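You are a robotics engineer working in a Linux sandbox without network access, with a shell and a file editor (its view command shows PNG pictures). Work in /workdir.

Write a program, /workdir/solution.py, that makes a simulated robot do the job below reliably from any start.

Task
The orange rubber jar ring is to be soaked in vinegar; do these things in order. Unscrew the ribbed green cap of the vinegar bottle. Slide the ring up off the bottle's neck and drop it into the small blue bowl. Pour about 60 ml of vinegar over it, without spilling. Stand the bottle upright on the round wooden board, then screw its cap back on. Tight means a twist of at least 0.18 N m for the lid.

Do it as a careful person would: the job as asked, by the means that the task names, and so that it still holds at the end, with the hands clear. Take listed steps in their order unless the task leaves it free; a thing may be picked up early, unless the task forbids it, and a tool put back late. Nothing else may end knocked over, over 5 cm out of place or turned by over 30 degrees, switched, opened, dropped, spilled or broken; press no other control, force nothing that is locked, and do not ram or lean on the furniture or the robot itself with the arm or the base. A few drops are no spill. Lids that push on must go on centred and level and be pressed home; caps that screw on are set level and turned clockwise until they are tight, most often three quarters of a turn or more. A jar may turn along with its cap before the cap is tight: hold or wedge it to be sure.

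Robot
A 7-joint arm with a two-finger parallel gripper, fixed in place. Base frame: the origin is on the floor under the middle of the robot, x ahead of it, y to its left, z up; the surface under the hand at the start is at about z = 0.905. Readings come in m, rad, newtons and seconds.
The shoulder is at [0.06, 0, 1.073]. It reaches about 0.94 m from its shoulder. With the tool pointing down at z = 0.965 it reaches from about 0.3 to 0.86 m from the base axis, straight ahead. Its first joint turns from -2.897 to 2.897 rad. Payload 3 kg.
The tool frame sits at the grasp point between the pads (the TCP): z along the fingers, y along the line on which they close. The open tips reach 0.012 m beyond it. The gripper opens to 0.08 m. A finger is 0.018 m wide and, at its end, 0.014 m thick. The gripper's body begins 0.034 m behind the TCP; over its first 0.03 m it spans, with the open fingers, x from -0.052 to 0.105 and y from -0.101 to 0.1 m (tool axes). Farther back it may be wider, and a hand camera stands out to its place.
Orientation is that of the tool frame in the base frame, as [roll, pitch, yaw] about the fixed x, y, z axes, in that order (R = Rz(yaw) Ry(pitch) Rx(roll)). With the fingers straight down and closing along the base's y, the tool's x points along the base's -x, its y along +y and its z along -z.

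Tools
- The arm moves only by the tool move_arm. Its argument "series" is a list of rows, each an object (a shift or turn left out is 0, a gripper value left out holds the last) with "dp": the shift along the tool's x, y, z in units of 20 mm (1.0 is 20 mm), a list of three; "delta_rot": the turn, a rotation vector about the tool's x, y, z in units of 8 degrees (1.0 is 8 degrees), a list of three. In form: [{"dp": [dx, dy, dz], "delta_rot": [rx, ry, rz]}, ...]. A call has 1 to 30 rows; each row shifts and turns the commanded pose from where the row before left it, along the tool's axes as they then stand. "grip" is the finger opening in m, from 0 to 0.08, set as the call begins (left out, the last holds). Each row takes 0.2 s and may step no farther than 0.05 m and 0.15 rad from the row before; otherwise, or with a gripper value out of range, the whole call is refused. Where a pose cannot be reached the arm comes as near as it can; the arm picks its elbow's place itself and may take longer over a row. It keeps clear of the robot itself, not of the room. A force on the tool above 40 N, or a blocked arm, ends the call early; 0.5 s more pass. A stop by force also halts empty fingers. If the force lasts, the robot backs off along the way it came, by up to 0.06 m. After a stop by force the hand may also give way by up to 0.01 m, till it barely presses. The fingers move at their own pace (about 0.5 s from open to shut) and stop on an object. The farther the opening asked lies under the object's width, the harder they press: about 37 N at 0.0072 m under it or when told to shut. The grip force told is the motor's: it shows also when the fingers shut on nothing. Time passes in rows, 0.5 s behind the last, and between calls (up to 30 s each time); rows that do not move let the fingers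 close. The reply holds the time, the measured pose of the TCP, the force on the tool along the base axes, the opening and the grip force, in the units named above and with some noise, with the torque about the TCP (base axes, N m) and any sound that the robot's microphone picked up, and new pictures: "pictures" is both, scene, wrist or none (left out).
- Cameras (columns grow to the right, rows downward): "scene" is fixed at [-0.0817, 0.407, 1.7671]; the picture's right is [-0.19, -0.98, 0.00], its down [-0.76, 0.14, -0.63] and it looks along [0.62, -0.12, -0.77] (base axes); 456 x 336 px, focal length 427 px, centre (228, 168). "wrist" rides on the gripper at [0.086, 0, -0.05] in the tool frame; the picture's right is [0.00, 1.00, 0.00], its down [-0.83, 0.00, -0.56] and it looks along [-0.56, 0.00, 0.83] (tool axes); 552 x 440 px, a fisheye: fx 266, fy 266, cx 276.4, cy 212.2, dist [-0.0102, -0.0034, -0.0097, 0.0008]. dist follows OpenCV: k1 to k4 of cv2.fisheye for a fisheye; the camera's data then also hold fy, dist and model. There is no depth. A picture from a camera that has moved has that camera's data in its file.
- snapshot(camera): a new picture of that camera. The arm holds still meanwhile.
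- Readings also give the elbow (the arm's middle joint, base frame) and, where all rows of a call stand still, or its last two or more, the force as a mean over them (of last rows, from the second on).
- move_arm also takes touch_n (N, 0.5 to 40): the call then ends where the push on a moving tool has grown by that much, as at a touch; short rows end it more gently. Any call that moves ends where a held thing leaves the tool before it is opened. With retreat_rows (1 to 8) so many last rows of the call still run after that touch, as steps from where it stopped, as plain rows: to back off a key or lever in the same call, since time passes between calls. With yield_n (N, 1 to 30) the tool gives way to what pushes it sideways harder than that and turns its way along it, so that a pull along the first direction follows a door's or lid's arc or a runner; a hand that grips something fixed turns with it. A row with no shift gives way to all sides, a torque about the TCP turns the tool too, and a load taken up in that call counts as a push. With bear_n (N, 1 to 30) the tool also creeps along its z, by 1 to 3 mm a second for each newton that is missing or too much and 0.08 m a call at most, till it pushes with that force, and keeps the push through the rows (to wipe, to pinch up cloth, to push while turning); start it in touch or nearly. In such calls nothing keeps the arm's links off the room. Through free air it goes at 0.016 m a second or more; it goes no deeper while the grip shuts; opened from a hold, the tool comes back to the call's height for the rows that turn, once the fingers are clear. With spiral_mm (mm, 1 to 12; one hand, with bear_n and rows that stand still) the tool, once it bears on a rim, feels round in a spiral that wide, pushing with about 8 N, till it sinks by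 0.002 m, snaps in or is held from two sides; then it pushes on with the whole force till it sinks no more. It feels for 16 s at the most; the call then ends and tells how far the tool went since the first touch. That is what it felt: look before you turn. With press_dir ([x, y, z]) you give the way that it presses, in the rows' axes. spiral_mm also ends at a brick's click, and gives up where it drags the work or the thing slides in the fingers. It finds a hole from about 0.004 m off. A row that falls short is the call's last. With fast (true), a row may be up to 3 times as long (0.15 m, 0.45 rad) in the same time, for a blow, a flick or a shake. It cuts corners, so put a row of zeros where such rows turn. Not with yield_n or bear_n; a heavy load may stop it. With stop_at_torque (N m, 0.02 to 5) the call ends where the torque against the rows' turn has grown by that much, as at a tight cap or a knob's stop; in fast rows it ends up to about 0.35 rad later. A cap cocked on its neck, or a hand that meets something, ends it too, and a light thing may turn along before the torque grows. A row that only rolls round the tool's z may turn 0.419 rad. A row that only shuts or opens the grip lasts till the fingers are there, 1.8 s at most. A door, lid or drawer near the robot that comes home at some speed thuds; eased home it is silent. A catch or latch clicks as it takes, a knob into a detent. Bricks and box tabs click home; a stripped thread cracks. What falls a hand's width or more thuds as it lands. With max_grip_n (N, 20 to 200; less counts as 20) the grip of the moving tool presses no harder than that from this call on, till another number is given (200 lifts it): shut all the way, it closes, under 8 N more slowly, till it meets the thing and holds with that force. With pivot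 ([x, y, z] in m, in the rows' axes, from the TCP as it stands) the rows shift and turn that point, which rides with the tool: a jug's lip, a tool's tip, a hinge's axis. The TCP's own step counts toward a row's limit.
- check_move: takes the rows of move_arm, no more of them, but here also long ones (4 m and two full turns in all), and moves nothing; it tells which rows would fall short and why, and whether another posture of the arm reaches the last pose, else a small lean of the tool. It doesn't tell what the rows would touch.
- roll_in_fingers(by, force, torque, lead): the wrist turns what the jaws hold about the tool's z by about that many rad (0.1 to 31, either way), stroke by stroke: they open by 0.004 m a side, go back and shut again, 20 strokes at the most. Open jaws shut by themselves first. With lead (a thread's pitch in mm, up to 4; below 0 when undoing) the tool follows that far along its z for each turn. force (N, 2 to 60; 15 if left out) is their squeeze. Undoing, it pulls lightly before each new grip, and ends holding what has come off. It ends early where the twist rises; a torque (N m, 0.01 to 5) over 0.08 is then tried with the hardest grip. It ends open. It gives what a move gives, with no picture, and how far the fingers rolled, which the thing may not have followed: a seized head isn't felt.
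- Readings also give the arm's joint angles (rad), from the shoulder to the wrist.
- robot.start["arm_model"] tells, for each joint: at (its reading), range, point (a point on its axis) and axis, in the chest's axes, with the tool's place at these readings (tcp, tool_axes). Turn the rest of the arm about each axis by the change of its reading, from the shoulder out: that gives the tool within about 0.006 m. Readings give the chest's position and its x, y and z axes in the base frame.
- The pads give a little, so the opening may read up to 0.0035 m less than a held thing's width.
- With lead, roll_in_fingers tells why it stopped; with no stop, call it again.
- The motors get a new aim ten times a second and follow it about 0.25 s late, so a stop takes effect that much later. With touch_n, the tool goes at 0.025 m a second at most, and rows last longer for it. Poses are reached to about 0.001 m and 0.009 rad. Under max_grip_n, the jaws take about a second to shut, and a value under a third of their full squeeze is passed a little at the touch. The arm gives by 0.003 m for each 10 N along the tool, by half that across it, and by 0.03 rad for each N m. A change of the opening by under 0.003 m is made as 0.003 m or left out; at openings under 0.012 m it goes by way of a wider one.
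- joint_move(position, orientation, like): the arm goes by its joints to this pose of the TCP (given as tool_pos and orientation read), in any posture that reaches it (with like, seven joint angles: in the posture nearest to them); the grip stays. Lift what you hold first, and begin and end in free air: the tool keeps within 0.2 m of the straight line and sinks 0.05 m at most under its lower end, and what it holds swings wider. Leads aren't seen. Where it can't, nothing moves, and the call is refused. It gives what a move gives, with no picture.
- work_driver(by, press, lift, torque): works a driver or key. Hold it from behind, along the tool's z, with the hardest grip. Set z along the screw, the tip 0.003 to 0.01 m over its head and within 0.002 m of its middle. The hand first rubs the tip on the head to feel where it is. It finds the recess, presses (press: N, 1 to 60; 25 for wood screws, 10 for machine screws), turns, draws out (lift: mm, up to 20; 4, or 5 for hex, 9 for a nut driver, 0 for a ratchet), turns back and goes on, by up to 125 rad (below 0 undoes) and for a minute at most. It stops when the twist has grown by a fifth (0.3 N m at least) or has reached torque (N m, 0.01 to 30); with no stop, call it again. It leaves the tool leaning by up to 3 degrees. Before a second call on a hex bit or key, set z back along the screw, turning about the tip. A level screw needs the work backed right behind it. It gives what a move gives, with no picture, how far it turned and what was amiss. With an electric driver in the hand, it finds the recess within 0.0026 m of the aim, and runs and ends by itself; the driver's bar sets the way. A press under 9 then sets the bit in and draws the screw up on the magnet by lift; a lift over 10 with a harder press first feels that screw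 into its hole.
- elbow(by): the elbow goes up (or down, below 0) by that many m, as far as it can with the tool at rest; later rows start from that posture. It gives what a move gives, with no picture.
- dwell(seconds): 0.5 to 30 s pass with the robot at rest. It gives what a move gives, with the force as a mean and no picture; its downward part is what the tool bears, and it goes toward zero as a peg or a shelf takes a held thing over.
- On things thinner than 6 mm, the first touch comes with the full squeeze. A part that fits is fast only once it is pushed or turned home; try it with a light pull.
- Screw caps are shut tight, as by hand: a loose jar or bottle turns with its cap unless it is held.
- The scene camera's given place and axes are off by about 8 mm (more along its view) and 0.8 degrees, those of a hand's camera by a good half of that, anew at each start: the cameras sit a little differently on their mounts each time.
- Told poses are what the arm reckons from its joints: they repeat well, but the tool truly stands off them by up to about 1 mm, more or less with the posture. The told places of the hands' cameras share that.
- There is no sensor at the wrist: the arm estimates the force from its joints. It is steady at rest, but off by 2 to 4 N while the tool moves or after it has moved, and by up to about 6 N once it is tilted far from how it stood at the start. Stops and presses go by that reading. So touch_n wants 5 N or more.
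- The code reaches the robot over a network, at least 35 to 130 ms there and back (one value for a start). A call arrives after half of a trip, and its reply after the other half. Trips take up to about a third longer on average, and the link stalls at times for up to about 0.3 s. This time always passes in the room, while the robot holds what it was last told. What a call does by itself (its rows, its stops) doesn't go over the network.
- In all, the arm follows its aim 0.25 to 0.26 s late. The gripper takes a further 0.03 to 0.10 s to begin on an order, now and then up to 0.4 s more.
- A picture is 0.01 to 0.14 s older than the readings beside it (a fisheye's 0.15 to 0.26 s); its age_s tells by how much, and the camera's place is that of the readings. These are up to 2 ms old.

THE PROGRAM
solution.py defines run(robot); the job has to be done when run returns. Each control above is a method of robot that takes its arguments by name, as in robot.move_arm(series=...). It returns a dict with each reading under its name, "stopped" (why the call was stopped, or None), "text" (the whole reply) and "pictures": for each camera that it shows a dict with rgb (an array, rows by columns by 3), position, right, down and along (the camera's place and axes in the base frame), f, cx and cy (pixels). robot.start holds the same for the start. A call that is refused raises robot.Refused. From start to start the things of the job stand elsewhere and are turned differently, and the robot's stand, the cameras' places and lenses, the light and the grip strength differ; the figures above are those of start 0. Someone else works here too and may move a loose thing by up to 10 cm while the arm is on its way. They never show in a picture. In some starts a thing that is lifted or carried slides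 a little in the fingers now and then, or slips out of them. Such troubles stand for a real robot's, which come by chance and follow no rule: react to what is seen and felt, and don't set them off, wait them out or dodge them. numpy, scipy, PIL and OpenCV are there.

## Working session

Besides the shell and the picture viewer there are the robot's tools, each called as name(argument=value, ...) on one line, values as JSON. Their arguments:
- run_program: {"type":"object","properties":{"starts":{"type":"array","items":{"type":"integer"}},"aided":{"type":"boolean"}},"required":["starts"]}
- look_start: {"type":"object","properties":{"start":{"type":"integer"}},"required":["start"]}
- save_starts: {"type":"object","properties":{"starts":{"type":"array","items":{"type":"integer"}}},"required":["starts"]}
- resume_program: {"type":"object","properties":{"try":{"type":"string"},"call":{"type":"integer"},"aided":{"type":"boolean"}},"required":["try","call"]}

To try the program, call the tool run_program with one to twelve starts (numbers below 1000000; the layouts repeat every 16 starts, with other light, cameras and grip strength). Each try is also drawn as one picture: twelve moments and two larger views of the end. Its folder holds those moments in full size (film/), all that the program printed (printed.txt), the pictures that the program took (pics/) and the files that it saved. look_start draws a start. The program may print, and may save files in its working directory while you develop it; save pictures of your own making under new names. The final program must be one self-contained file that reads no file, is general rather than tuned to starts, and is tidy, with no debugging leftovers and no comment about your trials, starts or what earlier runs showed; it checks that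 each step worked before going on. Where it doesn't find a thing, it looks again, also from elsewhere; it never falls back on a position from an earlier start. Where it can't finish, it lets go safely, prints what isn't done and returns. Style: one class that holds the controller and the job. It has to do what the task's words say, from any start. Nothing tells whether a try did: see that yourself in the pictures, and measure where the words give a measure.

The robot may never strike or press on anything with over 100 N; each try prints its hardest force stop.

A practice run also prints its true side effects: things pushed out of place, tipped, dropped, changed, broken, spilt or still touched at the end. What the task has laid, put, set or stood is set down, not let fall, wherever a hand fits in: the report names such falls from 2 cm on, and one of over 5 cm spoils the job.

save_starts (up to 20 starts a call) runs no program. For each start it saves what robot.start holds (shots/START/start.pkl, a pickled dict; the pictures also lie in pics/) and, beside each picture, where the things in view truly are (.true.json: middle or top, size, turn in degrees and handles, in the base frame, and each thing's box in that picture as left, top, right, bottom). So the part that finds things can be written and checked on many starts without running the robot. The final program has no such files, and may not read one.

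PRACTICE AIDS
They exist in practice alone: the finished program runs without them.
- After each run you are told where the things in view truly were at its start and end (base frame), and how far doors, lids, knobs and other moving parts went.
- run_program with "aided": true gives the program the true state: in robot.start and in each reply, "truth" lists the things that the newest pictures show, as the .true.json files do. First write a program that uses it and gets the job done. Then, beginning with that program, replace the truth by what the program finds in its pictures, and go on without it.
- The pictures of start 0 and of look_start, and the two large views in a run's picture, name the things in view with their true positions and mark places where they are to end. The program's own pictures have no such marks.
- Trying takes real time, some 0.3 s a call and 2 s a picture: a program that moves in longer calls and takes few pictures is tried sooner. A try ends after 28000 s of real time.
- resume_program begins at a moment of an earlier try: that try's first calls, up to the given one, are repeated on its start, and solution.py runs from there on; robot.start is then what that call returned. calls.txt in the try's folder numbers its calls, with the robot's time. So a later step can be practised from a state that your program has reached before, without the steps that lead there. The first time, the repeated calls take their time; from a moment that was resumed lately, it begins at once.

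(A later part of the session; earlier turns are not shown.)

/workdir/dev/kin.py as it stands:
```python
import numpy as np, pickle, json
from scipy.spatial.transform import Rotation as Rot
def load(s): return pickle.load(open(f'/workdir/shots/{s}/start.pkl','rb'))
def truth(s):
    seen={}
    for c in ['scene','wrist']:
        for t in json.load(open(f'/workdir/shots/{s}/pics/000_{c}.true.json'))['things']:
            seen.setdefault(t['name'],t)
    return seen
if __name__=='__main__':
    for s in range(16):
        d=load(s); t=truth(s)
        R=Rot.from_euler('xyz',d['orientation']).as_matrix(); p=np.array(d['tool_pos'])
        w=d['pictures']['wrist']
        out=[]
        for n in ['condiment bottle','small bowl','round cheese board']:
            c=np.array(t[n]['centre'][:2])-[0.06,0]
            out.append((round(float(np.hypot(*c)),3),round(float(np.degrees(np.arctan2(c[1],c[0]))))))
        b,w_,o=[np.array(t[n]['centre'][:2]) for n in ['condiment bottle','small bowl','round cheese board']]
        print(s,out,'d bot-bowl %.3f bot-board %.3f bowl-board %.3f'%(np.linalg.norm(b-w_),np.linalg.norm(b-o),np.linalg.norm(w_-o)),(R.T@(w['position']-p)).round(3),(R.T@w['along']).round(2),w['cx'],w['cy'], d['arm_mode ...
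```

```bash
cd /workdir/dev; cat > base.py <<'EOF'
import numpy as np, cv2, pickle, json
from scipy.spatial.transform import Rotation as Rot
np.set_printoptions(precision=4,suppress=True,linewidth=200)
UP=np.array([0,0,1.])
def rotv(v): return Rot.from_rotvec(v).as_matrix()
def logr(R): return Rot.from_matrix(R).as_rotvec()
def frame(az,tilt,roll=0.):
    """tool z leans from straight down toward azimuth az by tilt; tool x points along az (camera ahead/up) at roll 0"""
    h=np.array([np.cos(az),np.sin(az),0])
    z=h*np.sin(tilt)-UP*np.cos(tilt); x=h*np.cos(tilt)+UP*np.sin(tilt)
    return np.column_stack([x,np.cross(z,x),z])@rotv([0,0,roll])
class Kin:
    def __init__(s,start):
        m=start['arm_model']; c=np.array(start['chest position'])
        s.q0=np.array(m['at']); s.rng=np.array(m['range']); s.pt=np.array(m['point'])+c
        s.ax=np.array(m['axis']); s.ax/=np.linalg.norm(s.ax,axis=1)[:,None]
        s.p0=np.array(m['tcp'])+c; s.R0=Rot.from_matrix(np.array(m['tool_axes']).T).as_matrix()
        s.K=[np.array([[0,-a[2],a[1]],[a[2],0,-a[0]],[-a[1],a[0],0]]) for a in s.ax]
        s.K2=[k@k for k in s.K]
    def fk(s,q):
        R=np.eye(3); t=np.zeros(3); P=np.empty((7,3)); A=np.empty((7,3))
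        for i in range(7):
            P[i]=R@s.pt[i]+t; A[i]=R@s.ax[i]; d=q[i]-s.q0[i]
            R=R@(np.eye(3)+np.sin(d)*s.K[i]+(1-np.cos(d))*s.K2[i]); t=P[i]-R@s.pt[i]
        return R@s.p0+t,R@s.R0,P,A
    def ik(s,p,R,q,n=60,mid=0.0):
        q=np.array(q,float); c=s.rng.mean(1); h=(s.rng[:,1]-s.rng[:,0])/2
        for it in range(n):
            pp,RR,P,A=s.fk(q)
            e=np.r_[p-pp,0.3*logr(R@RR.T)]
            if np.linalg.norm(e)<2e-4 and (mid==0 or it>15): return q,True
            J=np.vstack([np.cross(A,pp-P).T,0.3*A.T])
            Ji=J.T@np.linalg.inv(J@J.T+1e-4*np.eye(6))
            dq=Ji@e
            if mid and it<15: dq+=(np.eye(7)-Ji@J)@(-mid*((q-c)/h)**3)
            dq*=min(1,0.4/np.abs(dq).max())
            q=np.clip(q+dq,s.rng[:,0],s.rng[:,1])
        return q,False
class B:
    def __init__(s,robot):
        s.r=robot; s.last=robot.start; s.truth={}
        s.kin=Kin(robot.start) if 'arm_model' in robot.start else None
        s.take(robot.start)
    def take(s,o,show=None):
        if 'tool_pos' in o:
            s.last=o; s.p=np.array(o['tool_pos']); s.R=Rot.from_euler('xyz',o['orientation']).as_matrix(); s.q=np.array(o['joint angles'])
        for t in o.get('truth') or []: s.truth[t['name']]=t
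        if show: print('--',show,'|',o['text'].replace('\n',' | '))
        return o
    def brief(s,tag):
        o=s.last
        print(tag,'t',o['clock'],'p',s.p,'F',o['ft_force'],'T',o['torque'],'w',o['grip_width'],'gf',o['grasp_force'],'q',s.q.round(2),'stop',o['stopped'])
    def rows(s,poses):
        p,R=s.p,s.R; out=[]
        for p1,R1 in poses:
            out.append({'dp':(R.T@(p1-p)/0.02).tolist(),'delta_rot':(logr(R.T@R1)/np.radians(8)).tolist()}); p,R=p1,R1
        return out
    def line(s,p,R=None,step=0.04,turn=0.14):
        R=s.R if R is None else R; p=np.array(p,float); w=logr(s.R.T@R)
        n=max(1,int(np.ceil(max(np.linalg.norm(p-s.p)/step,np.linalg.norm(w)/turn))))
        return [(s.p+(p-s.p)*k/n,s.R@rotv(w*k/n)) for k in range(1,n+1)]
    def go(s,p,R=None,step=0.04,turn=0.14,show=None,**kw):
        poses=s.line(p,R,step,turn)
        while poses:
            o=s.take(s.r.move_arm(series=s.rows(poses[:30]),**kw),show); poses=poses[30:]
            if o['stopped']: break
        return o
    def still(s,n=1,show=None,**kw): return s.take(s.r.move_arm(series=[{'dp':[0,0,0]}]*n,**kw),show)
    def jump(s,p,R,like=None,show=None):
        kw={} if like is None else {'like':list(map(float,like))}
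        return s.take(s.r.joint_move(position=list(map(float,p)),orientation=Rot.from_matrix(R).as_euler('xyz').tolist(),**kw),show)
    def snap(s,c='wrist'): return s.take(s.r.snapshot(camera=c))
    def T(s,n): return np.array(s.truth[n]['centre'])
EOF
cat > e1.py <<'EOF'
def run(robot):
    b=B(robot)
    print(robot.start.keys()); print(robot.start.get('truth'))
    c=b.T('lid'); az=np.arctan2(c[1],c[0]-0.06)
    R=frame(az+np.pi,0)
    b.go(c+[0,0,0.12],R,show='above',pictures='wrist')
    b.go(c+[0,0,0.05],R,show='above',pictures='wrist')
    b.go(c+[0,0,0.003],R@rotv([0,0,0.8]),show='at',pictures='wrist')
    b.still(3,grip=0.0,show='shut',pictures='both')
    b.take(robot.dwell(seconds=1),'dwell')
    b.still(5,bear_n=20,show='bear')
    for i in range(8):
        b.take(robot.move_arm(series=[{'delta_rot':[0,0,-0.5]}]*3,bear_n=20,pictures='wrist'),'turn')
        print([(k,v['centre'],v['yaw']) for k,v in b.truth.items() if k in('lid','condiment bottle')])
    o=b.take(robot.roll_in_fingers(by=-8,force=20,lead=-3),'roll')
    b.snap('wrist'); b.snap('scene')
    print(b.truth)
    b.go(b.p+[0,0,0.05],show='lift',pictures='both')
    print(b.truth)
EOF
cat base.py e1.py > ../solution.py
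```

```text
(no output)
```

run_program(starts=[1], aided=true)

```text
start 1: the program ran to its end; ended at 60 s after 18 calls; force stops 0; side effects: none; picture: runs/002_start1/film.png
truly, at the start (base frame, m): condiment bottle middle [0.547, 0.392, 1.021], turned 179.0 degrees; rubber jar seal middle [0.547, 0.392, 1.077], turned 179.0 degrees; small bowl middle [0.264, 0.406, 0.938], turned -17.0 degrees; round cheese board middle [0.586, 0.095, 0.912], turned 130.0 degrees; lid middle [0.547, 0.392, 1.132], turned 179.0 degrees
truly, at the end (base frame, m): condiment bottle middle [0.547, 0.395, 1.021], turned -4.0 degrees; rubber jar seal middle [0.547, 0.395, 1.078], turned -4.0 degrees; small bowl middle [0.264, 0.406, 0.938], turned -17.0 degrees; round cheese board middle [0.586, 0.095, 0.912], turned 130.0 degrees; lid middle [0.547, 0.395, 1.133], turned 10.0 degrees
5, 1.1378] | orientation: [3.141, 0.007, 0.122] | ft_force: [-1.7, -0.1, 0.5] | mean force: [-1.73, -0.08, 0.49] | torque: [-0.15, -0.11, -0.18] | grip_width: 0.0479 | grasp_force: 0.0 | joint angles: [0.208, 0.246, 0.534, 1.611, -0.124, 1.325, -2.503] | elbow: [0.1941, 0.071, 1.3621] | chest position: [-0.0001, -0.0, 1.073] | chest axes: [[1.0, 0.0, 0.0], [0.0, 1.0, 0.0], [0.0, 0.0, 1.0]] | fingers rolled: -7.994 | strokes: 4
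{'condiment bottle': {'name': 'condiment bottle', 'centre': [0.547, 0.395, 1.021], 'size': [0.066, 0.066, 0.233], 'yaw': -4.0, 'tilt': 0, 'foot_top_z': [0.905, 1.138]}, 'rubber jar seal': {'name': 'rubber jar seal', 'centre': [0.547, 0.395, 1.078], 'size': [0.06, 0.06, 0.003], 'yaw': -4.0, 'tilt': 0, 'foot_top_z': [1.076, 1.079]}, 'small bowl': {'name': 'small bowl', 'centre': [0.264, 0.406, 0.938], 'size': [0.13, 0.13, 0.066], 'yaw': -17.0, 'tilt': 0, 'foot_top_z': [0.905, 0.971]}, 'round cheese board': {'name': 'round cheese board', 'centre': [0.586, 0.095, 0.912], 'size': [0.15, 0.15, 0.014], 'yaw': 130.0, 'tilt': 0, 'foot_top_z': [0.905, 0.919]}, 'lid': {'name': 'lid', 'centre': [0.547, 0.395, 1.133], 'size': [0.032, 0.032, 0.018], 'yaw': 10.0, 'tilt': 0, 'foot_top_z': [1.124, 1.142]}}
-- lift | clock: 59.8 | tool_pos: [0.5478, 0.394, 1.1879] | orientation: [3.141, 0.007, 0.12] | ft_force: [-0.4, 0.1, -0.7] | torque: [0.04, 0.02, -0.09] | grip_width: 0.0479 | grasp_force: 0.1 | joint angles: [0.216, 0.248, 0.539, 1.482, -0.122, 1.452, -2.506] | elbow: [0.1942, 0.0731, 1.3618] | joints allow a turn about the tool's z of: [4.538, -1.222] | chest position: [0.0, -0.0, 1.073] | chest axes: [[1.0, 0.0, -0.0001], [0.0, 1.0, 0.0], [0.0001, 0.0, 1.0]]
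{'condiment bottle': {'name': 'condiment bottle', 'centre': [0.547, 0.395, 1.021], 'size': [0.066, 0.066, 0.233], 'yaw': -4.0, 'tilt': 0, 'foot_top_z': [0.905, 1.138]}, 'rubber jar seal': {'name': 'rubber jar seal', 'centre': [0.547, 0.395, 1.078], 'size': [0.06, 0.06, 0.003], 'yaw': -4.0, 'tilt': 0, 'foot_top_z': [1.076, 1.079]}, 'small bowl': {'name': 'small bowl', 'centre': [0.264, 0.406, 0.938], 'size': [0.13, 0.13, 0.066], 'yaw': -17.0, 'tilt': 0, 'foot_top_z': [0.905, 0.971]}, 'round cheese board': {'name': 'round cheese board', 'centre': [0.586, 0.095, 0.912], 'size': [0.15, 0.15, 0.014], 'yaw': 130.0, 'tilt': 0, 'foot_top_z': [0.905, 0.919]}, 'lid': {'name': 'lid', 'centre': [0.547, 0.395, 1.133], 'size': [0.032, 0.032, 0.018], 'yaw': 10.0, 'tilt': 0, 'foot_top_z': [1.124, 1.142]}}
```

```bash
cd /workdir/runs/002_start1; ls . pics film; cat calls.txt | cut -c1-200; sed -e 's/| chest.*0\]\]//' printed.txt | cut -c1-700
```

```text
.:
calls.txt
film
film.png
pics
printed.txt
solution.py

film:
00_0s.png
01_6s.png
02_6s.png
03_12s.png
04_18s.png
05_18s.png
06_59s.png
07_59s.png
08_59s.png
09_60s.png
10_60s.png
11_60s.png

pics:
000_scene.json
000_scene.png
000_wrist.json
000_wrist.png
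001_wrist.json
001_wrist.png
002_wrist.json
002_wrist.png
003_wrist.json
003_wrist.png
004_scene.json
004_scene.png
004_wrist.json
004_wrist.png
007_wrist.json
007_wrist.png
008_wrist.json
008_wrist.png
010_wrist.json
010_wrist.png
011_wrist.json
011_wrist.png
012_wrist.json
012_wrist.png
013_wrist.json
013_wrist.png
014_wrist.json
014_wrist.png
016_wrist.json
016_wrist.png
019_wrist.json
019_wrist.png
020_scene.json
020_scene.png
021_scene.json
021_scene.png
021_wrist.json
021_wrist.png
1 2.2 s move_arm
2 3.1 s move_arm
3 4.9 s move_arm
4 6.5 s move_arm
5 8.0 s dwell
6 9.6 s move_arm
7 10.7 s move_arm
8 11.9 s move_arm
9 13.1 s move_arm
10 14.2 s move_arm
11 15.4 s move_arm
12 16.6 s move_arm
13 17.7 s move_arm
14 18.9 s move_arm
15 58.8 s roll_in_fingers
16 58.8 s snapshot
17 58.9 s snapshot
18 59.8 s move_arm
dict_keys(['stopped', 'text', 'clock', 'tool_pos', 'orientation', 'ft_force', 'torque', 'grip_width', 'grasp_force', 'joint angles', 'elbow', 'chest position', 'chest axes', 'truth', 'pictures', 'arm_model'])
[{'name': 'condiment bottle', 'centre': [0.547, 0.392, 1.021], 'size': [0.066, 0.066, 0.233], 'yaw': 179.0, 'tilt': 0, 'foot_top_z': [0.905, 1.138]}, {'name': 'rubber jar seal', 'centre': [0.547, 0.392, 1.077], 'size': [0.06, 0.06, 0.003], 'yaw': 179.0, 'tilt': 0, 'foot_top_z': [1.076, 1.079]}, {'name': 'small bowl', 'centre': [0.264, 0.406, 0.938], 'size': [0.13, 0.13, 0.066], 'yaw': -17.0, 'tilt': 0, 'foot_top_z': [0.905, 0.971]}, {'name': 'round cheese board', 'centre': [0.586, 0.095, 0.912], 'size': [0.15, 0.15, 0.014], 'yaw': 130.0, 'tilt': 0, 'foot_top_z': [0.905, 0.919]}, {'name': 'lid', 'centre': [0.547, 0.392, 1.132], 'size': [0.032, 0.032, 0.018], 'yaw': 179.0, 'tilt': 0, 'foot_top
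-- above | clock: 2.2 | tool_pos: [0.5467, 0.3921, 1.2521] | orientation: [3.139, -0.003, -2.463] | ft_force: [-0.1, -0.2, 1.2] | torque: [0.04, 0.04, -0.03] | grip_width: 0.0802 | grasp_force: 0.0 | joint angles: [0.435, 0.26, 0.3, 1.272, -0.075, 1.623, 0.042] | elbow: [0.192, 0.088, 1.3581] | joints allow a turn about the tool's z of: [2.094, -3.665] 
-- above | clock: 3.1 | tool_pos: [0.5477, 0.3906, 1.1814] | orientation: [-3.14, 0.002, -2.464] | ft_force: [-1.6, 1.8, 1.0] | torque: [-0.14, -0.1, -0.04] | grip_width: 0.0802 | grasp_force: 0.1 | joint angles: [0.415, 0.209, 0.297, 1.524, -0.063, 1.415, 0.038] | elbow: [0.1809, 0.08, 1.366] | joints allow a turn about the tool's z of: [2.094, -3.665] 
-- at | clock: 4.9 | tool_pos: [0.5465, 0.393, 1.1352] | orientation: [-3.138, 0.003, 3.016] | ft_force: [-0.6, 0.4, 0.3] | torque: [-0.04, 0.05, -0.03] | grip_width: 0.0802 | grasp_force: 0.0 | joint angles: [0.469, 0.211, 0.236, 1.635, -0.056, 1.302, 0.841] | elbow: [0.18, 0.0831, 1.3652] | joints allow a turn about the tool's z of: [1.222, -4.538] 
-- shut | clock: 6.5 | tool_pos: [0.5465, 0.3928, 1.1353] | orientation: [-3.138, 0.003, 3.018] | ft_force: [-0.9, 0.0, 0.4] | mean force: [-0.87, 0.19, 0.4] | torque: [-0.08, 0.02, -0.03] | grip_width: 0.0308 | grasp_force: 40.7 | joint angles: [0.468, 0.211, 0.237, 1.635, -0.056, 1.302, 0.84] | elbow: [0.18, 0.0831, 1.3652] | joints allow a turn about the tool's z of: [1.222, -4.538] 
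-- dwell | clock: 8.0 | tool_pos: [0.5465, 0.3928, 1.1353] | orientation: [-3.138, 0.003, 3.018] | ft_force: [-0.9, 0.0, 0.4] | mean force: [-0.94, 0.02, 0.4] | torque: [-0.09, 0.02, -0.05] | grip_width: 0.0308 | grasp_force: 40.8 | joint angles: [0.468, 0.211, 0.237, 1.635, -0.056, 1.302, 0.838] | elbow: [0.18, 0.0831, 1.3652] 
-- bear | clock: 9.6 | tool_pos: [0.5465, 0.3926, 1.1352] | orientation: [3.14, 0.007, 3.02] | ft_force: [-1.8, -1.3, 20.0] | mean force: [-1.63, -1.13, 16.05] | torque: [-0.17, 0.17, 0.05] | grip_width: 0.0308 | grasp_force: 40.8 | joint angles: [0.468, 0.208, 0.237, 1.642, -0.056, 1.292, 0.836] | elbow: [0.18, 0.082, 1.3661] | joints allow a turn about the tool's z of: [1.222, -4.538] 
-- turn | clock: 10.7 | tool_pos: [0.5471, 0.3936, 1.1351] | orientation: [3.138, 0.01, -3.063] | ft_force: [-1.1, 1.6, 20.6] | torque: [-0.08, 0.14, -0.17] | grip_width: 0.0308 | grasp_force: 41.2 | joint angles: [0.452, 0.209, 0.253, 1.642, -0.058, 1.286, 0.639] | elbow: [0.1801, 0.081, 1.3659] | joints allow a turn about the tool's z of: [1.396, -4.363] 
[('condiment bottle', [0.547, 0.394, 1.021], -171.0), ('lid', [0.547, 0.394, 1.132], -170.0)]
-- turn | clock: 11.9 | tool_pos: [0.5466, 0.3937, 1.135] | orientation: [3.136, 0.012, -2.855] | ft_force: [-0.3, 3.4, 20.7] | torque: [-0.25, 0.2, -0.13] | grip_width: 0.0308 | grasp_force: 41.5 | joint angles: [0.438, 0.208, 0.271, 1.648, -0.058, 1.283, 0.433] | elbow: [0.1799, 0.08, 1.3658] | joints allow a turn about the tool's z of: [1.571, -4.189] 
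[('condiment bottle', [0.547, 0.394, 1.021], -161.0), ('lid', [0.546, 0.394, 1.132], -158.0)]
-- turn | clock: 13.1 | tool_pos: [0.5472, 0.3933, 1.1353] | orientation: [3.136, 0.011, -2.648] | ft_force: [-0.2, 2.0, 20.1] | torque: [-0.33, 0.24, -0.26] | grip_width: 0.0308 | grasp_force: 41.2 | joint angles: [0.421, 0.209, 0.286, 1.644, -0.059, 1.285, 0.223] | elbow: [0.1809, 0.08, 1.3657] | joints allow a turn about the tool's z of: [1.92, -3.84] 
[('condiment bottle', [0.547, 0.394, 1.021], -150.0), ('lid', [0.547, 0.394, 1.132], -147.0)]
-- turn | clock: 14.2 | tool_pos: [0.5463, 0.3942, 1.1352] | orientation: [3.14, 0.014, -2.435] | ft_force: [-1.4, 3.6, 18.3] | torque: [0.04, 0.08, -0.24] | grip_width: 0.0308 | grasp_force: 41.3 | joint angles: [0.407, 0.209, 0.305, 1.648, -0.063, 1.281, 0.016] | elbow: [0.1809, 0.0791, 1.3661] | joints allow a turn about the tool's z of: [2.094, -3.665] 
[('condiment bottle', [0.546, 0.395, 1.022], -138.0), ('lid', [0.546, 0.395, 1.133], -135.0)]
-- turn | clock: 15.4 | tool_pos: [0.5469, 0.3932, 1.1349] | orientation: [-3.141, 0.012, -2.229] | ft_force: [-1.6, 2.0, 21.7] | torque: [-0.14, 0.08, -0.29] | grip_width: 0.0308 | grasp_force: 40.6 | joint angles: [0.389, 0.211, 0.321, 1.644, -0.066, 1.286, -0.19] | elbow: [0.1819, 0.078, 1.3659] | joints allow a turn about the tool's z of: [2.269, -3.491] 
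[('condiment bottle', [0.547, 0.394, 1.021], -127.0), ('lid', [0.547, 0.394, 1.133], -123.0)]
-- turn | clock: 16.6 | tool_pos: [0.5464, 0.3944, 1.1351] | orientation: [-3.141, 0.012, -2.017] | ft_force: [-3.4, 2.4, 19.1] | torque: [-0.24, 0.08, -0.32] | grip_width: 0.0308 | grasp_force: 41.1 | joint angles: [0.375, 0.215, 0.34, 1.642, -0.07, 1.286, -0.398] | elbow: [0.1828, 0.078, 1.365] | joints allow a turn about the tool's z of: [2.443, -3.316] 
[('condiment bottle', [0.546, 0.395, 1.021], -115.0), ('lid', [0.546, 0.395, 1.133], -111.0)]
-- turn | clock: 17.7 | tool_pos: [0.5468, 0.3939, 1.1351] | orientation: [-3.14, 0.012, -1.806] | ft_force: [-1.4, 0.1, 21.0] | torque: [0.03, 0.24, -0.29] | grip_width: 0.0308 | grasp_force: 41.1 | joint angles: [0.358, 0.215, 0.356, 1.642, -0.072, 1.288, -0.607] | elbow: [0.1841, 0.0773, 1.3651] | joints allow a turn about the tool's z of: [2.618, -3.142] 
[('condiment bottle', [0.546, 0.394, 1.021], -107.0), ('lid', [0.546, 0.394, 1.133], -99.0)]
-- turn | clock: 18.9 | tool_pos: [0.5466, 0.394, 1.1352] | orientation: [-3.14, 0.011, -1.598] | ft_force: [-1.5, 1.6, 19.2] | torque: [-0.12, 0.26, -0.29] | grip_width: 0.0308 | grasp_force: 41.0 | joint angles: [0.344, 0.218, 0.375, 1.641, -0.077, 1.29, -0.813] | elbow: [0.1848, 0.077, 1.3648] | joints allow a turn about the tool's z of: [2.967, -2.793] 
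[('condiment bottle', [0.546, 0.395, 1.021], -102.0), ('lid', [0.546, 0.395, 1.133], -88.0)]
-- roll | clock: 58.8 | tool_pos: [0.5478, 0.3945, 1.1378] | orientation: [3.141, 0.007, 0.122] | ft_force: [-1.7, -0.1, 0.5] | mean force: [-1.73, -0.08, 0.49] | torque: [-0.15, -0.11, -0.18] | grip_width: 0.0479 | grasp_force: 0.0 | joint angles: [0.208, 0.246, 0.534, 1.611, -0.124, 1.325, -2.503] | elbow: [0.1941, 0.071, 1.3621]  | fingers rolled: -7.994 | strokes: 4
{'condiment bottle': {'name': 'condiment bottle', 'centre': [0.547, 0.395, 1.021], 'size': [0.066, 0.066, 0.233], 'yaw': -4.0, 'tilt': 0, 'foot_top_z': [0.905, 1.138]}, 'rubber jar seal': {'name': 'rubber jar seal', 'centre': [0.547, 0.395, 1.078], 'size': [0.06, 0.06, 0.003], 'yaw': -4.0, 'tilt': 0, 'foot_top_z': [1.076, 1.079]}, 'small bowl': {'name': 'small bowl', 'centre': [0.264, 0.406, 0.938], 'size': [0.13, 0.13, 0.066], 'yaw': -17.0, 'tilt': 0, 'foot_top_z': [0.905, 0.971]}, 'round cheese board': {'name': 'round cheese board', 'centre': [0.586, 0.095, 0.912], 'size': [0.15, 0.15, 0.014], 'yaw': 130.0, 'tilt': 0, 'foot_top_z': [0.905, 0.919]}, 'lid': {'name': 'lid', 'centre': [0.547, 
-- lift | clock: 59.8 | tool_pos: [0.5478, 0.394, 1.1879] | orientation: [3.141, 0.007, 0.12] | ft_force: [-0.4, 0.1, -0.7] | torque: [0.04, 0.02, -0.09] | grip_width: 0.0479 | grasp_force: 0.1 | joint angles: [0.216, 0.248, 0.539, 1.482, -0.122, 1.452, -2.506] | elbow: [0.1942, 0.0731, 1.3618] | joints allow a turn about the tool's z of: [4.538, -1.222] 
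{'condiment bottle': {'name': 'condiment bottle', 'centre': [0.547, 0.395, 1.021], 'size': [0.066, 0.066, 0.233], 'yaw': -4.0, 'tilt': 0, 'foot_top_z': [0.905, 1.138]}, 'rubber jar seal': {'name': 'rubber jar seal', 'centre': [0.547, 0.395, 1.078], 'size': [0.06, 0.06, 0.003], 'yaw': -4.0, 'tilt': 0, 'foot_top_z': [1.076, 1.079]}, 'small bowl': {'name': 'small bowl', 'centre': [0.264, 0.406, 0.938], 'size': [0.13, 0.13, 0.066], 'yaw': -17.0, 'tilt': 0, 'foot_top_z': [0.905, 0.971]}, 'round cheese board': {'name': 'round cheese board', 'centre': [0.586, 0.095, 0.912], 'size': [0.15, 0.15, 0.014], 'yaw': 130.0, 'tilt': 0, 'foot_top_z': [0.905, 0.919]}, 'lid': {'name': 'lid', 'centre': [0.547, 
```

View /workdir/runs/002_start1/film.png

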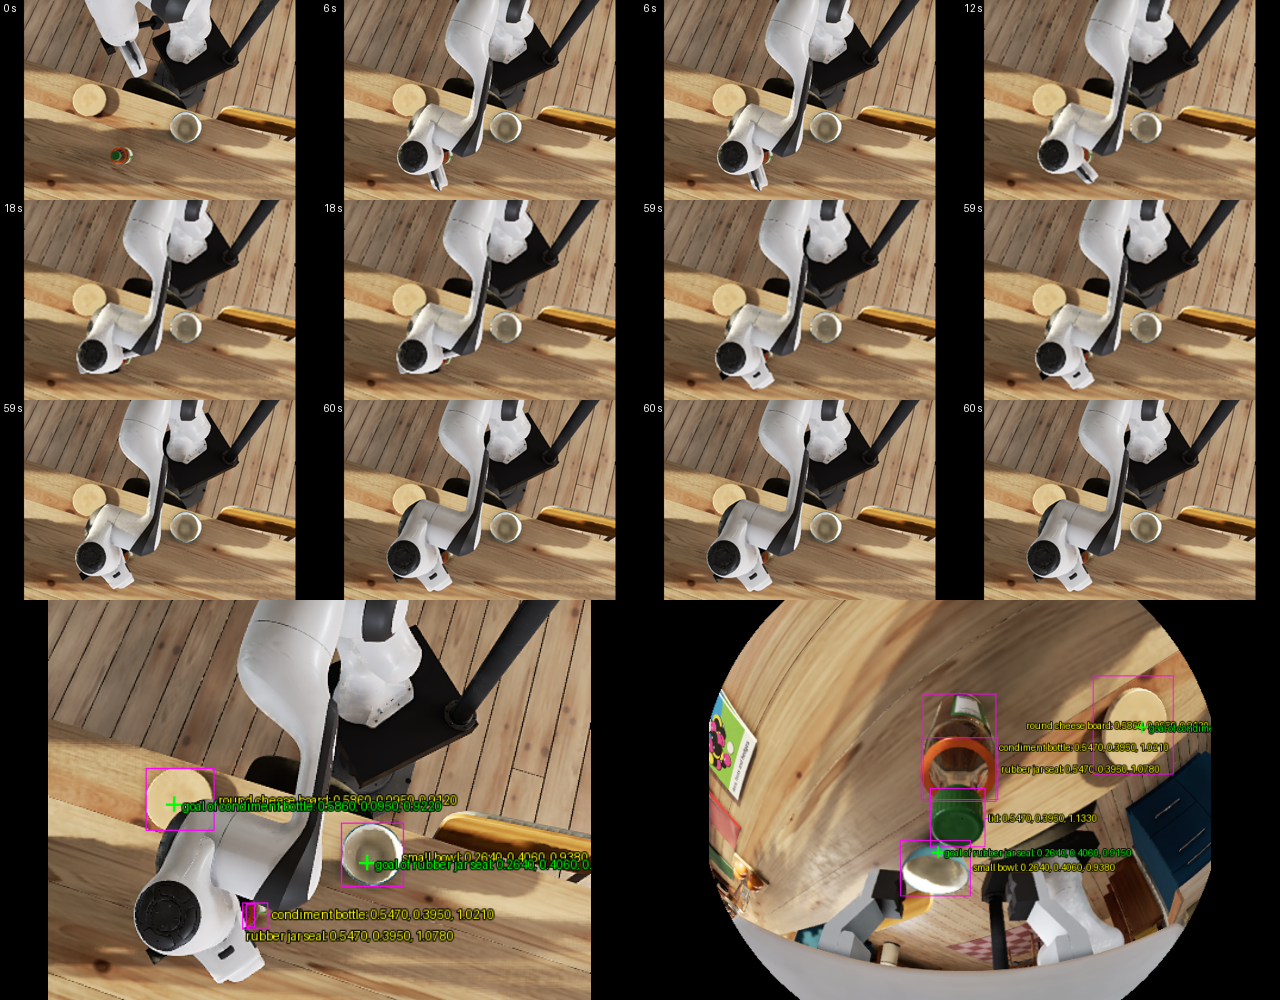

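```bash
cd /workdir/dev; cat > mont.py <<'EOF'
import sys,cv2,numpy as np
def mont(files,out,cols=3,scale=1.0,crop=None):
    ims=[]
    for f in files:
        im=cv2.imread(f) if isinstance(f,str) else f
        if crop: im=im[crop[1]:crop[3],crop[0]:crop[2]]
        im=cv2.resize(im,None,fx=scale,fy=scale,interpolation=cv2.INTER_CUBIC if scale>1 else cv2.INTER_AREA)
        if isinstance(f,str): cv2.putText(im,'/'.join(f.split('/')[-3::2]).replace('.png',''),(3,14),0,0.45,(0,255,255),1)
        ims.append(im)
    h=max(i.shape[0] for i in ims); w=max(i.shape[1] for i in ims)
    M=np.zeros((h*((len(ims)+cols-1)//cols),w*cols,3),np.uint8)
    for k,i in enumerate(ims): M[k//cols*h:k//cols*h+i.shape[0],k%cols*w:k%cols*w+i.shape[1]]=i
    cv2.imwrite(out,M)
if __name__=='__main__':
    a=sys.argv; crop=None if a[4]=='-' else list(map(int,a[4].split(',')))
    mont(a[5:],a[1],int(a[2]),float(a[3]),crop)
EOF
cd ../runs/002_start1/pics; python3 /workdir/dev/mont.py /tmp/a.png 3 1 - $PWD/{001,002,003,004,014,021}_wrist.png
```

```text
(no output)
```

View /tmp/a.png

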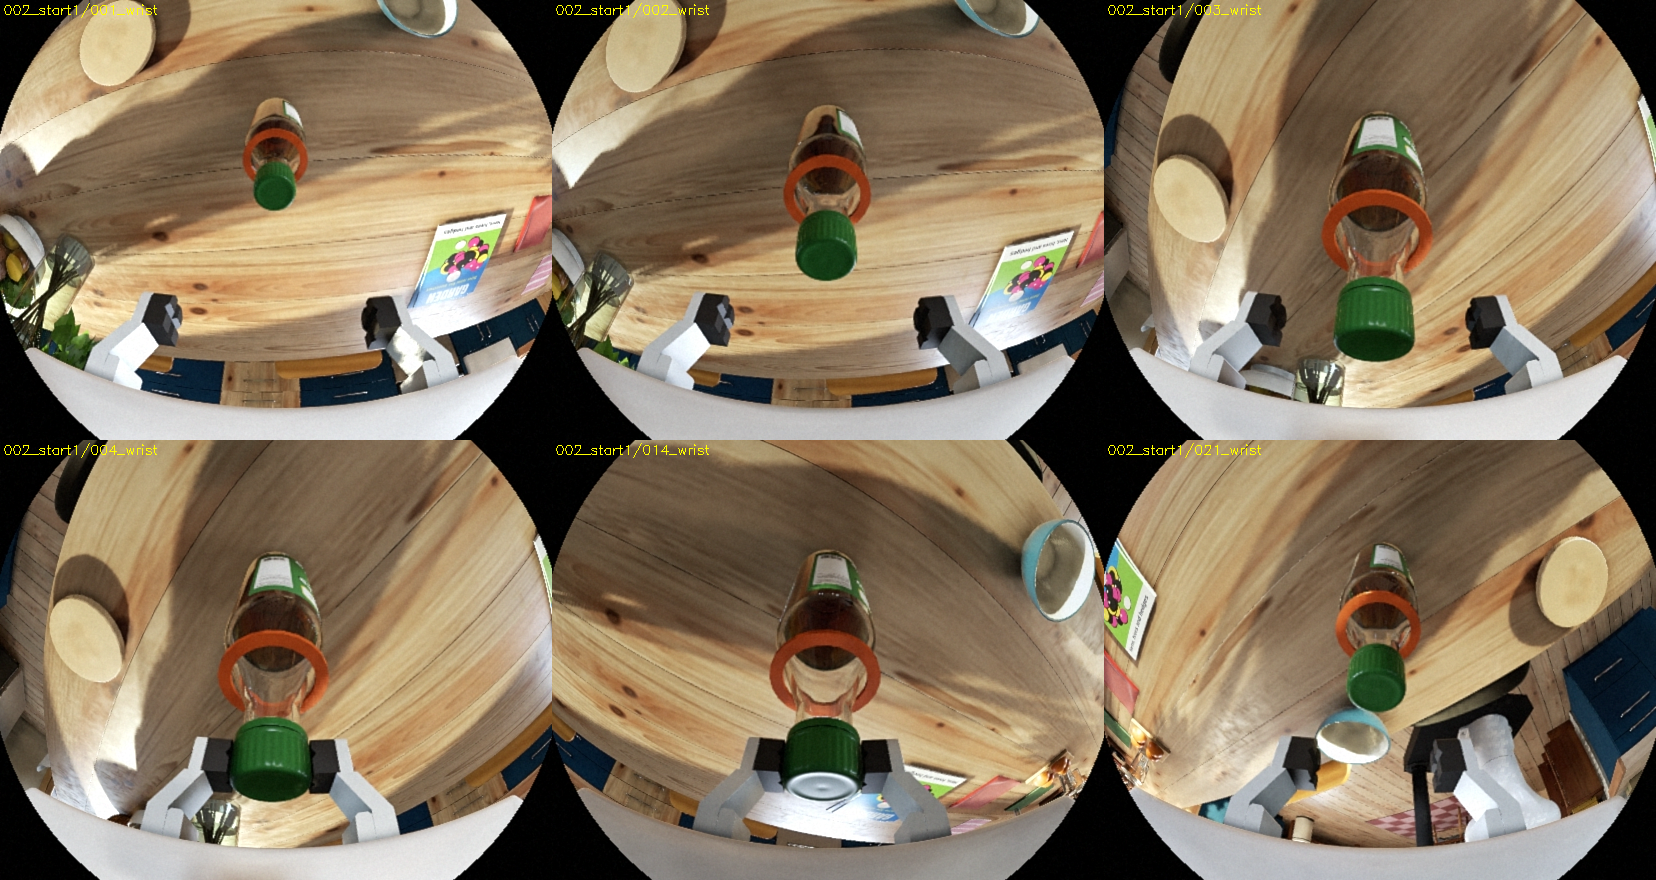

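```bash
cd /workdir/dev; cat > e2.py <<'EOF'
def run(robot):
    b=B(robot)
    def tr(): print('   ',[(k[:6],v['centre'],v['yaw'],v['tilt']) for k,v in b.truth.items() if k in('lid','condiment bottle')])
    c=b.T('lid'); az=np.arctan2(c[1],c[0]-0.06)
    R=frame(az+np.pi,0,1.8)
    b.go(c+[0,0,0.06],R)
    b.go(c+[0,0,0.003],R)
    b.still(3,grip=0.0); b.brief('shut')
    b.still(5,bear_n=30); b.brief('bear')
    for i in range(12):
        b.take(robot.move_arm(series=[{'delta_rot':[0,0,-0.5]}]*(3 if i<6 else 12),bear_n=30 if i<7 else 10,pictures='wrist')); b.brief('turn'); tr()
        if b.q[6]<-3.0: break
    b.go(b.p+[0,0,0.008],step=0.002); b.brief('lift'); b.snap(); tr()
    b.go(b.p+[0,0,0.03],step=0.005,pictures='both'); b.brief('lift'); tr()
EOF
cat base.py e2.py > ../solution.py
```

```text
(no output)
```

run_program(starts=[1], aided=true)

```text
start 1: the program ran to its end; ended at 32 s after 18 calls; force stops 0; side effects: vinegar bottle/cap is still touched; picture: runs/003_start1/film.png
truly, at the start (base frame, m): condiment bottle middle [0.547, 0.392, 1.021], turned 179.0 degrees; rubber jar seal middle [0.547, 0.392, 1.077], turned 179.0 degrees; small bowl middle [0.264, 0.406, 0.938], turned -17.0 degrees; round cheese board middle [0.586, 0.095, 0.912], turned 130.0 degrees; lid middle [0.547, 0.392, 1.132], turned 179.0 degrees
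truly, at the end (base frame, m): condiment bottle middle [0.547, 0.394, 1.021], turned -175.0 degrees; rubber jar seal middle [0.547, 0.394, 1.078], turned -175.0 degrees; small bowl middle [0.264, 0.406, 0.938], turned -17.0 degrees; round cheese board middle [0.586, 0.095, 0.912], turned 130.0 degrees; lid middle [0.547, 0.393, 1.168], turned 130.0 degrees
lid', [0.546, 0.394, 1.133], -146.0, 0)]
turn t 11.2 p [0.5476 0.3934 1.1356] F [-2.4, 0.7, 29.5] T [-0.13, 0.09, -0.04] w 0.0308 gf 41.2 q [ 0.21  0.22  0.52  1.65 -0.12  1.28  1.04] stop None
    [('condim', [0.547, 0.394, 1.021], -175.0, 0), ('lid', [0.546, 0.394, 1.133], -133.0, 0)]
turn t 12.4 p [0.5475 0.3932 1.1357] F [-0.6, 3.8, 31.0] T [-0.34, 0.1, -0.15] w 0.0308 gf 40.8 q [ 0.19  0.22  0.54  1.65 -0.12  1.27  0.84] stop None
    [('condim', [0.546, 0.394, 1.021], -175.0, 0), ('lid', [0.546, 0.393, 1.133], -121.0, 0)]
turn t 13.6 p [0.5478 0.3936 1.1357] F [-2.4, 1.2, 30.7] T [-0.01, 0.19, -0.08] w 0.0308 gf 41.3 q [ 0.18  0.23  0.56  1.65 -0.13  1.28  0.63] stop None
    [('condim', [0.547, 0.394, 1.021], -175.0, 0), ('lid', [0.547, 0.394, 1.133], -109.0, 0)]
turn t 16.6 p [0.5471 0.3936 1.1364] F [-0.9, 3.3, 27.9] T [-0.06, 0.3, -0.07] w 0.0308 gf 41.5 q [ 0.12  0.24  0.63  1.65 -0.14  1.28 -0.2 ] stop None
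    [('condim', [0.546, 0.394, 1.021], -175.0, 0), ('lid', [0.546, 0.393, 1.134], -61.0, 0)]
turn t 19.6 p [0.5467 0.3936 1.1369] F [-2.3, 2.9, 9.9] T [0.0, 0.32, -0.05] w 0.0308 gf 41.5 q [ 0.05  0.26  0.71  1.63 -0.17  1.31 -1.02] stop None
    [('condim', [0.546, 0.393, 1.022], -175.0, 0), ('lid', [0.546, 0.393, 1.134], -13.0, 0)]
turn t 22.6 p [0.5468 0.3935 1.1373] F [-1.4, 0.8, 12.2] T [-0.06, 0.52, -0.07] w 0.0308 gf 40.8 q [-0.02  0.28  0.8   1.63 -0.21  1.32 -1.83] stop None
    [('condim', [0.547, 0.394, 1.022], -175.0, 0), ('lid', [0.547, 0.393, 1.135], 34.0, 0)]
turn t 25.5 p [0.5467 0.3925 1.1379] F [-3.3, 1.3, 11.2] T [-0.28, 0.02, -0.06] w 0.0308 gf 41.2 q [-0.1   0.3   0.9   1.63 -0.25  1.32 -2.65] stop None
    [('condim', [0.547, 0.393, 1.022], -175.0, 0), ('lid', [0.547, 0.393, 1.135], 82.0, 0)]
turn t 28.5 p [0.5469 0.3924 1.138 ] F [-3.3, 0.9, 10.7] T [-0.22, -0.28, -0.14] w 0.0308 gf 41.0 q [-0.19  0.34  1.02  1.63 -0.3   1.32 -3.45] stop None
    [('condim', [0.547, 0.394, 1.021], -175.0, 0), ('lid', [0.547, 0.393, 1.136], 130.0, 0)]
lift t 30.1 p [0.5467 0.3923 1.1398] F [-0.6, 2.2, -0.1] T [-0.21, -0.03, -0.12] w 0.0308 gf 41.3 q [-0.2   0.34  1.02  1.63 -0.3   1.33 -3.46] stop None
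    [('condim', [0.547, 0.394, 1.022], -175.0, 0), ('lid', [0.547, 0.393, 1.137], 130.0, 0)]
lift t 32.1 p [0.5471 0.392  1.1704] F [-2.1, -0.1, -0.3] T [0.06, -0.15, -0.14] w 0.0308 gf 41.1 q [-0.18  0.33  1.02  1.56 -0.29  1.4  -3.46] stop None
    [('condim', [0.547, 0.394, 1.021], -175.0, 0), ('lid', [0.547, 0.393, 1.168], 130.0, 0)]
```

```bash
cd /workdir/runs; cat $(ls -d * | tail -1)/printed.txt
```

```text
shut t 5.0 p [0.5475 0.3916 1.1353] F [-2.8, 1.6, 1.7] T [-0.22, -0.17, -0.04] w 0.0308 gf 41.6 q [ 0.26  0.22  0.46  1.64 -0.11  1.3   1.87] stop None
bear t 6.6 p [0.5474 0.3917 1.1353] F [-3.2, 0.8, 29.9] T [-0.54, 0.23, -0.03] w 0.0308 gf 40.8 q [ 0.27  0.22  0.46  1.64 -0.11  1.29  1.87] stop None
turn t 7.7 p [0.5473 0.3929 1.1353] F [-1.4, 1.1, 27.2] T [-0.32, 0.17, -0.44] w 0.0308 gf 41.3 q [ 0.25  0.22  0.48  1.65 -0.11  1.28  1.67] stop None
    [('condim', [0.547, 0.394, 1.021], -176.0, 0), ('lid', [0.546, 0.394, 1.133], -170.0, 0)]
turn t 8.9 p [0.5475 0.393  1.1354] F [-3.1, 1.8, 31.3] T [-0.3, 0.39, -0.36] w 0.0308 gf 41.4 q [ 0.24  0.22  0.49  1.65 -0.11  1.28  1.46] stop None
    [('condim', [0.547, 0.394, 1.021], -175.0, 0), ('lid', [0.546, 0.394, 1.133], -158.0, 0)]
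turn t 10.1 p [0.5474 0.3932 1.1355] F [-1.3, 0.6, 30.1] T [-0.15, 0.27, -0.11] w 0.0308 gf 41.4 q [ 0.22  0.22  0.51  1.65 -0.11  1.28  1.25] stop None
    [('condim', [0.546, 0.394, 1.021], -175.0, 0), ('lid', [0.546, 0.394, 1.133], -146.0, 0)]
turn t 11.2 p [0.5476 0.3934 1.1356] F [-2.4, 0.7, 29.5] T [-0.13, 0.09, -0.04] w 0.0308 gf 41.2 q [ 0.21  0.22  0.52  1.65 -0.12  1.28  1.04] stop None
    [('condim', [0.547, 0.394, 1.021], -175.0, 0), ('lid', [0.546, 0.394, 1.133], -133.0, 0)]
turn t 12.4 p [0.5475 0.3932 1.1357] F [-0.6, 3.8, 31.0] T [-0.34, 0.1, -0.15] w 0.0308 gf 40.8 q [ 0.19  0.22  0.54  1.65 -0.12  1.27  0.84] stop None
    [('condim', [0.546, 0.394, 1.021], -175.0, 0), ('lid', [0.546, 0.393, 1.133], -121.0, 0)]
turn t 13.6 p [0.5478 0.3936 1.1357] F [-2.4, 1.2, 30.7] T [-0.01, 0.19, -0.08] w 0.0308 gf 41.3 q [ 0.18  0.23  0.56  1.65 -0.13  1.28  0.63] stop None
    [('condim', [0.547, 0.394, 1.021], -175.0, 0), ('lid', [0.547, 0.394, 1.133], -109.0, 0)]
turn t 16.6 p [0.5471 0.3936 1.1364] F [-0.9, 3.3, 27.9] T [-0.06, 0.3, -0.07] w 0.0308 gf 41.5 q [ 0.12  0.24  0.63  1.65 -0.14  1.28 -0.2 ] stop None
    [('condim', [0.546, 0.394, 1.021], -175.0, 0), ('lid', [0.546, 0.393, 1.134], -61.0, 0)]
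turn t 19.6 p [0.5467 0.3936 1.1369] F [-2.3, 2.9, 9.9] T [0.0, 0.32, -0.05] w 0.0308 gf 41.5 q [ 0.05  0.26  0.71  1.63 -0.17  1.31 -1.02] stop None
    [('condim', [0.546, 0.393, 1.022], -175.0, 0), ('lid', [0.546, 0.393, 1.134], -13.0, 0)]
turn t 22.6 p [0.5468 0.3935 1.1373] F [-1.4, 0.8, 12.2] T [-0.06, 0.52, -0.07] w 0.0308 gf 40.8 q [-0.02  0.28  0.8   1.63 -0.21  1.32 -1.83] stop None
    [('condim', [0.547, 0.394, 1.022], -175.0, 0), ('lid', [0.547, 0.393, 1.135], 34.0, 0)]
turn t 25.5 p [0.5467 0.3925 1.1379] F [-3.3, 1.3, 11.2] T [-0.28, 0.02, -0.06] w 0.0308 gf 41.2 q [-0.1   0.3   0.9   1.63 -0.25  1.32 -2.65] stop None
    [('condim', [0.547, 0.393, 1.022], -175.0, 0), ('lid', [0.547, 0.393, 1.135], 82.0, 0)]
turn t 28.5 p [0.5469 0.3924 1.138 ] F [-3.3, 0.9, 10.7] T [-0.22, -0.28, -0.14] w 0.0308 gf 41.0 q [-0.19  0.34  1.02  1.63 -0.3   1.32 -3.45] stop None
    [('condim', [0.547, 0.394, 1.021], -175.0, 0), ('lid', [0.547, 0.393, 1.136], 130.0, 0)]
lift t 30.1 p [0.5467 0.3923 1.1398] F [-0.6, 2.2, -0.1] T [-0.21, -0.03, -0.12] w 0.0308 gf 41.3 q [-0.2   0.34  1.02  1.63 -0.3   1.33 -3.46] stop None
    [('condim', [0.547, 0.394, 1.022], -175.0, 0), ('lid', [0.547, 0.393, 1.137], 130.0, 0)]
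lift t 32.1 p [0.5471 0.392  1.1704] F [-2.1, -0.1, -0.3] T [0.06, -0.15, -0.14] w 0.0308 gf 41.1 q [-0.18  0.33  1.02  1.56 -0.29  1.4  -3.46] stop None
    [('condim', [0.547, 0.394, 1.021], -175.0, 0), ('lid', [0.547, 0.393, 1.168], 130.0, 0)]
```

```bash
cd /workdir/dev; python3 - <<'EOF'
from kin import *
d=load(0)
m={'arm_model':d['arm_model'],'chest position':d['chest position']}
s=open('base.py').read()
s=s.replace("s.kin=Kin(robot.start) if 'arm_model' in robot.start else None","s.kin=Kin(robot.start if 'arm_model' in robot.start else MODEL); s.cp=None")
s=s.replace("class Kin:","MODEL="+repr(m)+"\nclass Kin:")
# track the commanded pose
s=s.replace("        p,R=s.p,s.R; out=[]","        p,R=(s.p,s.R) if s.cp is None else s.cp; out=[]")
s=s.replace("        return out\n","        s.cp=(p,R)\n        return out\n")
s=s.replace("R=s.R if R is None else R; p=np.array(p,float); w=logr(s.R.T@R)","p0,R0=(s.p,s.R) if s.cp is None else s.cp\n        R=R0 if R is None else R; p=np.array(p,float); w=logr(R0.T@R)")
s=s.replace("np.linalg.norm(p-s.p)/step","np.linalg.norm(p-p0)/step").replace("[(s.p+(p-s.p)*k/n,s.R@rotv(w*k/n))","[(p0+(p-p0)*k/n,R0@rotv(w*k/n))")
s=s.replace("            if o['stopped']: break","            if o['stopped']: s.cp=None; break")
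s=s.replace("        kw={} if like","        s.cp=(np.array(p),R)\n        kw={} if like")
open('base.py','w').write(s)
EOF
cat > e3.py <<'EOF'
def run(robot):
    b=B(robot)
    print(robot.start.keys())
    def tr(): print('   ',[(k[:6],v['centre'],v['yaw'],v['tilt']) for k,v in b.truth.items() if k in('lid','condiment bottle','rubber jar seal')])
    c=np.array([0.547,0.394,0])
    spot=np.array([0.40,0.57,0.925])
    R=frame(np.arctan2(spot[1],spot[0]-0.06)+np.pi,0)
    b.go(b.p+[0,0,0.08],R); b.brief('up')
    b.go(spot+[0,0,0.3],R); b.brief('over')
    b.go(spot,R); b.brief('near')
    b.go(spot-[0,0,0.02],R,touch_n=6,show='touch',pictures='wrist'); tr()
    b.still(2,grip=0.06); b.brief('open'); tr()
    b.go(spot+[0,0,0.06],R,pictures='wrist'); b.brief('up'); tr()
    b.go(spot+[0,0,0.4],R,grip=0.08); b.brief('up')
    az=np.arctan2(c[1],c[0]-0.06)
    for psi in (50,80,110):
        h=az+np.radians(psi); u=np.array([np.cos(h),np.sin(h),0]); R=frame(h,np.pi/2)
        if psi==50:
            p=c-0.13*u+[0,0,1.3]
            q,ok=b.kin.ik(p,R,[0.2,0.4,0.1,1.8,-1.4,0.9,0],mid=0.3); print(q,ok)
            b.jump(p,R,q,show='jump')
        for d,z in ((0.13,1.10),(0.13,1.02),(0.07,1.02)):
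            b.go(c-d*u+[0,0,z],R); b.brief('look'); b.snap()
        b.go(c-0.13*u+[0,0,1.10],R)
    b.snap('scene')
EOF
cat base.py e3.py > ../solution.py; python3 - <<'EOF'
exec(open('base.py').read())
k=Kin(MODEL); c=np.array([0.547,0.394,0]); az=np.arctan2(c[1],c[0]-0.06)
for q5 in (-1.4,1.4):
  q=[0.2,0.4,0.1,1.8,q5,0.9,0]
  for psi in (50,80,110):
    h=az+np.radians(psi); u=np.array([np.cos(h),np.sin(h),0]); R=frame(h,np.pi/2)
    for d,z in ((0.13,1.3),(0.13,1.10),(0.13,1.02),(0.07,1.02)):
        q,ok=k.ik(c-d*u+[0,0,z],R,q,mid=0.3 if z>1.2 else 0); print(psi,q.round(2),ok,k.fk(q)[2][[3,5],2])
EOF
```

```text
50 [-1.78 -1.64  1.12  2.27 -2.86  2.41  2.08] False [1.0874 1.2502]
50 [-1.62 -1.73  1.52  2.44 -2.86  2.45  1.82] False [1.0274 1.0791]
50 [-1.59 -1.73  1.69  2.43 -2.86  2.44  1.65] False [1.0137 1.0137]
50 [-1.48 -1.73  1.68  2.39 -2.86  2.28  1.65] False [1.0148 1.0152]
80 [-2.15 -1.39  1.33  1.56 -2.86  2.64  2.08] False [1.1507 1.2565]
80 [-2.08 -1.69  1.48  1.74 -2.79  2.74  1.84] True [1.044  1.0763]
80 [-2.07 -1.73  1.57  1.74 -2.86  2.75  1.66] False [1.0238 1.0221]
80 [-1.92 -1.73  1.58  1.84 -2.86  2.69  1.66] False [1.0226 1.0214]
110 [-2.81 -1.33  1.61  0.24 -2.86  2.45  1.96] False [1.1468 1.2417]
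110 [-2.83 -1.57  1.36  0.22 -2.86  2.49  1.63] False [1.0893 1.0882]
110 [-2.84 -1.67  1.26  0.22 -2.86  2.49  1.49] False [1.0671 1.0293]
110 [-2.86 -1.64  1.23  0.1  -2.86  2.36  1.49] False [1.0779 1.0364]
50 [ 0.12 -0.2   0.03  2.16  1.64  1.42  1.19] True [1.3991 1.333 ]
50 [0.12 0.05 0.02 2.32 1.68 1.46 0.76] True [1.3841 1.1639]
50 [0.12 0.22 0.02 2.32 1.69 1.48 0.6 ] True [1.3629 1.0928]
50 [0.19 0.25 0.08 2.27 1.79 1.39 0.59] True [1.3582 1.0929]
80 [0.01 0.35 0.11 1.47 1.43 1.94 1.3 ] True [1.3408 1.3237]
80 [0.04 0.53 0.09 1.65 1.31 1.86 0.93] True [1.3046 1.1525]
80 [0.05 0.65 0.08 1.65 1.27 1.83 0.81] True [1.2745 1.0805]
80 [0.12 0.6  0.11 1.74 1.32 1.74 0.79] True [1.2882 1.0817]
110 [0.11 1.32 1.17 0.14 0.59 2.27 1.91] False [1.1195 1.2257]
110 [0.1  1.54 1.57 0.18 0.04 2.31 1.61] False [1.0821 1.0937]
110 [0.1  1.62 1.49 0.18 0.   2.31 1.48] False [1.0497 1.0298]
110 [0.24 1.63 1.5  0.1  0.01 2.33 1.48] False [1.047  1.0255]
```

```bash
cd /workdir/dev; sed -i 's/for psi in (50,80,110)/for psi in (50,70,90)/; s/0.1,1.8,-1.4,0.9,0/0.1,1.8,1.4,0.9,0/' e3.py; cat base.py e3.py > ../solution.py
cat > last.sh <<'EOF'
#!/bin/bash
cd /workdir/runs; d=$(ls -d * | tail -1); echo $d; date; sed -e 's/| chest.*\]\]//' $d/printed.txt | cut -c1-${1:-400}
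EOF
chmod +x last.sh
```

```text
(no output)
```

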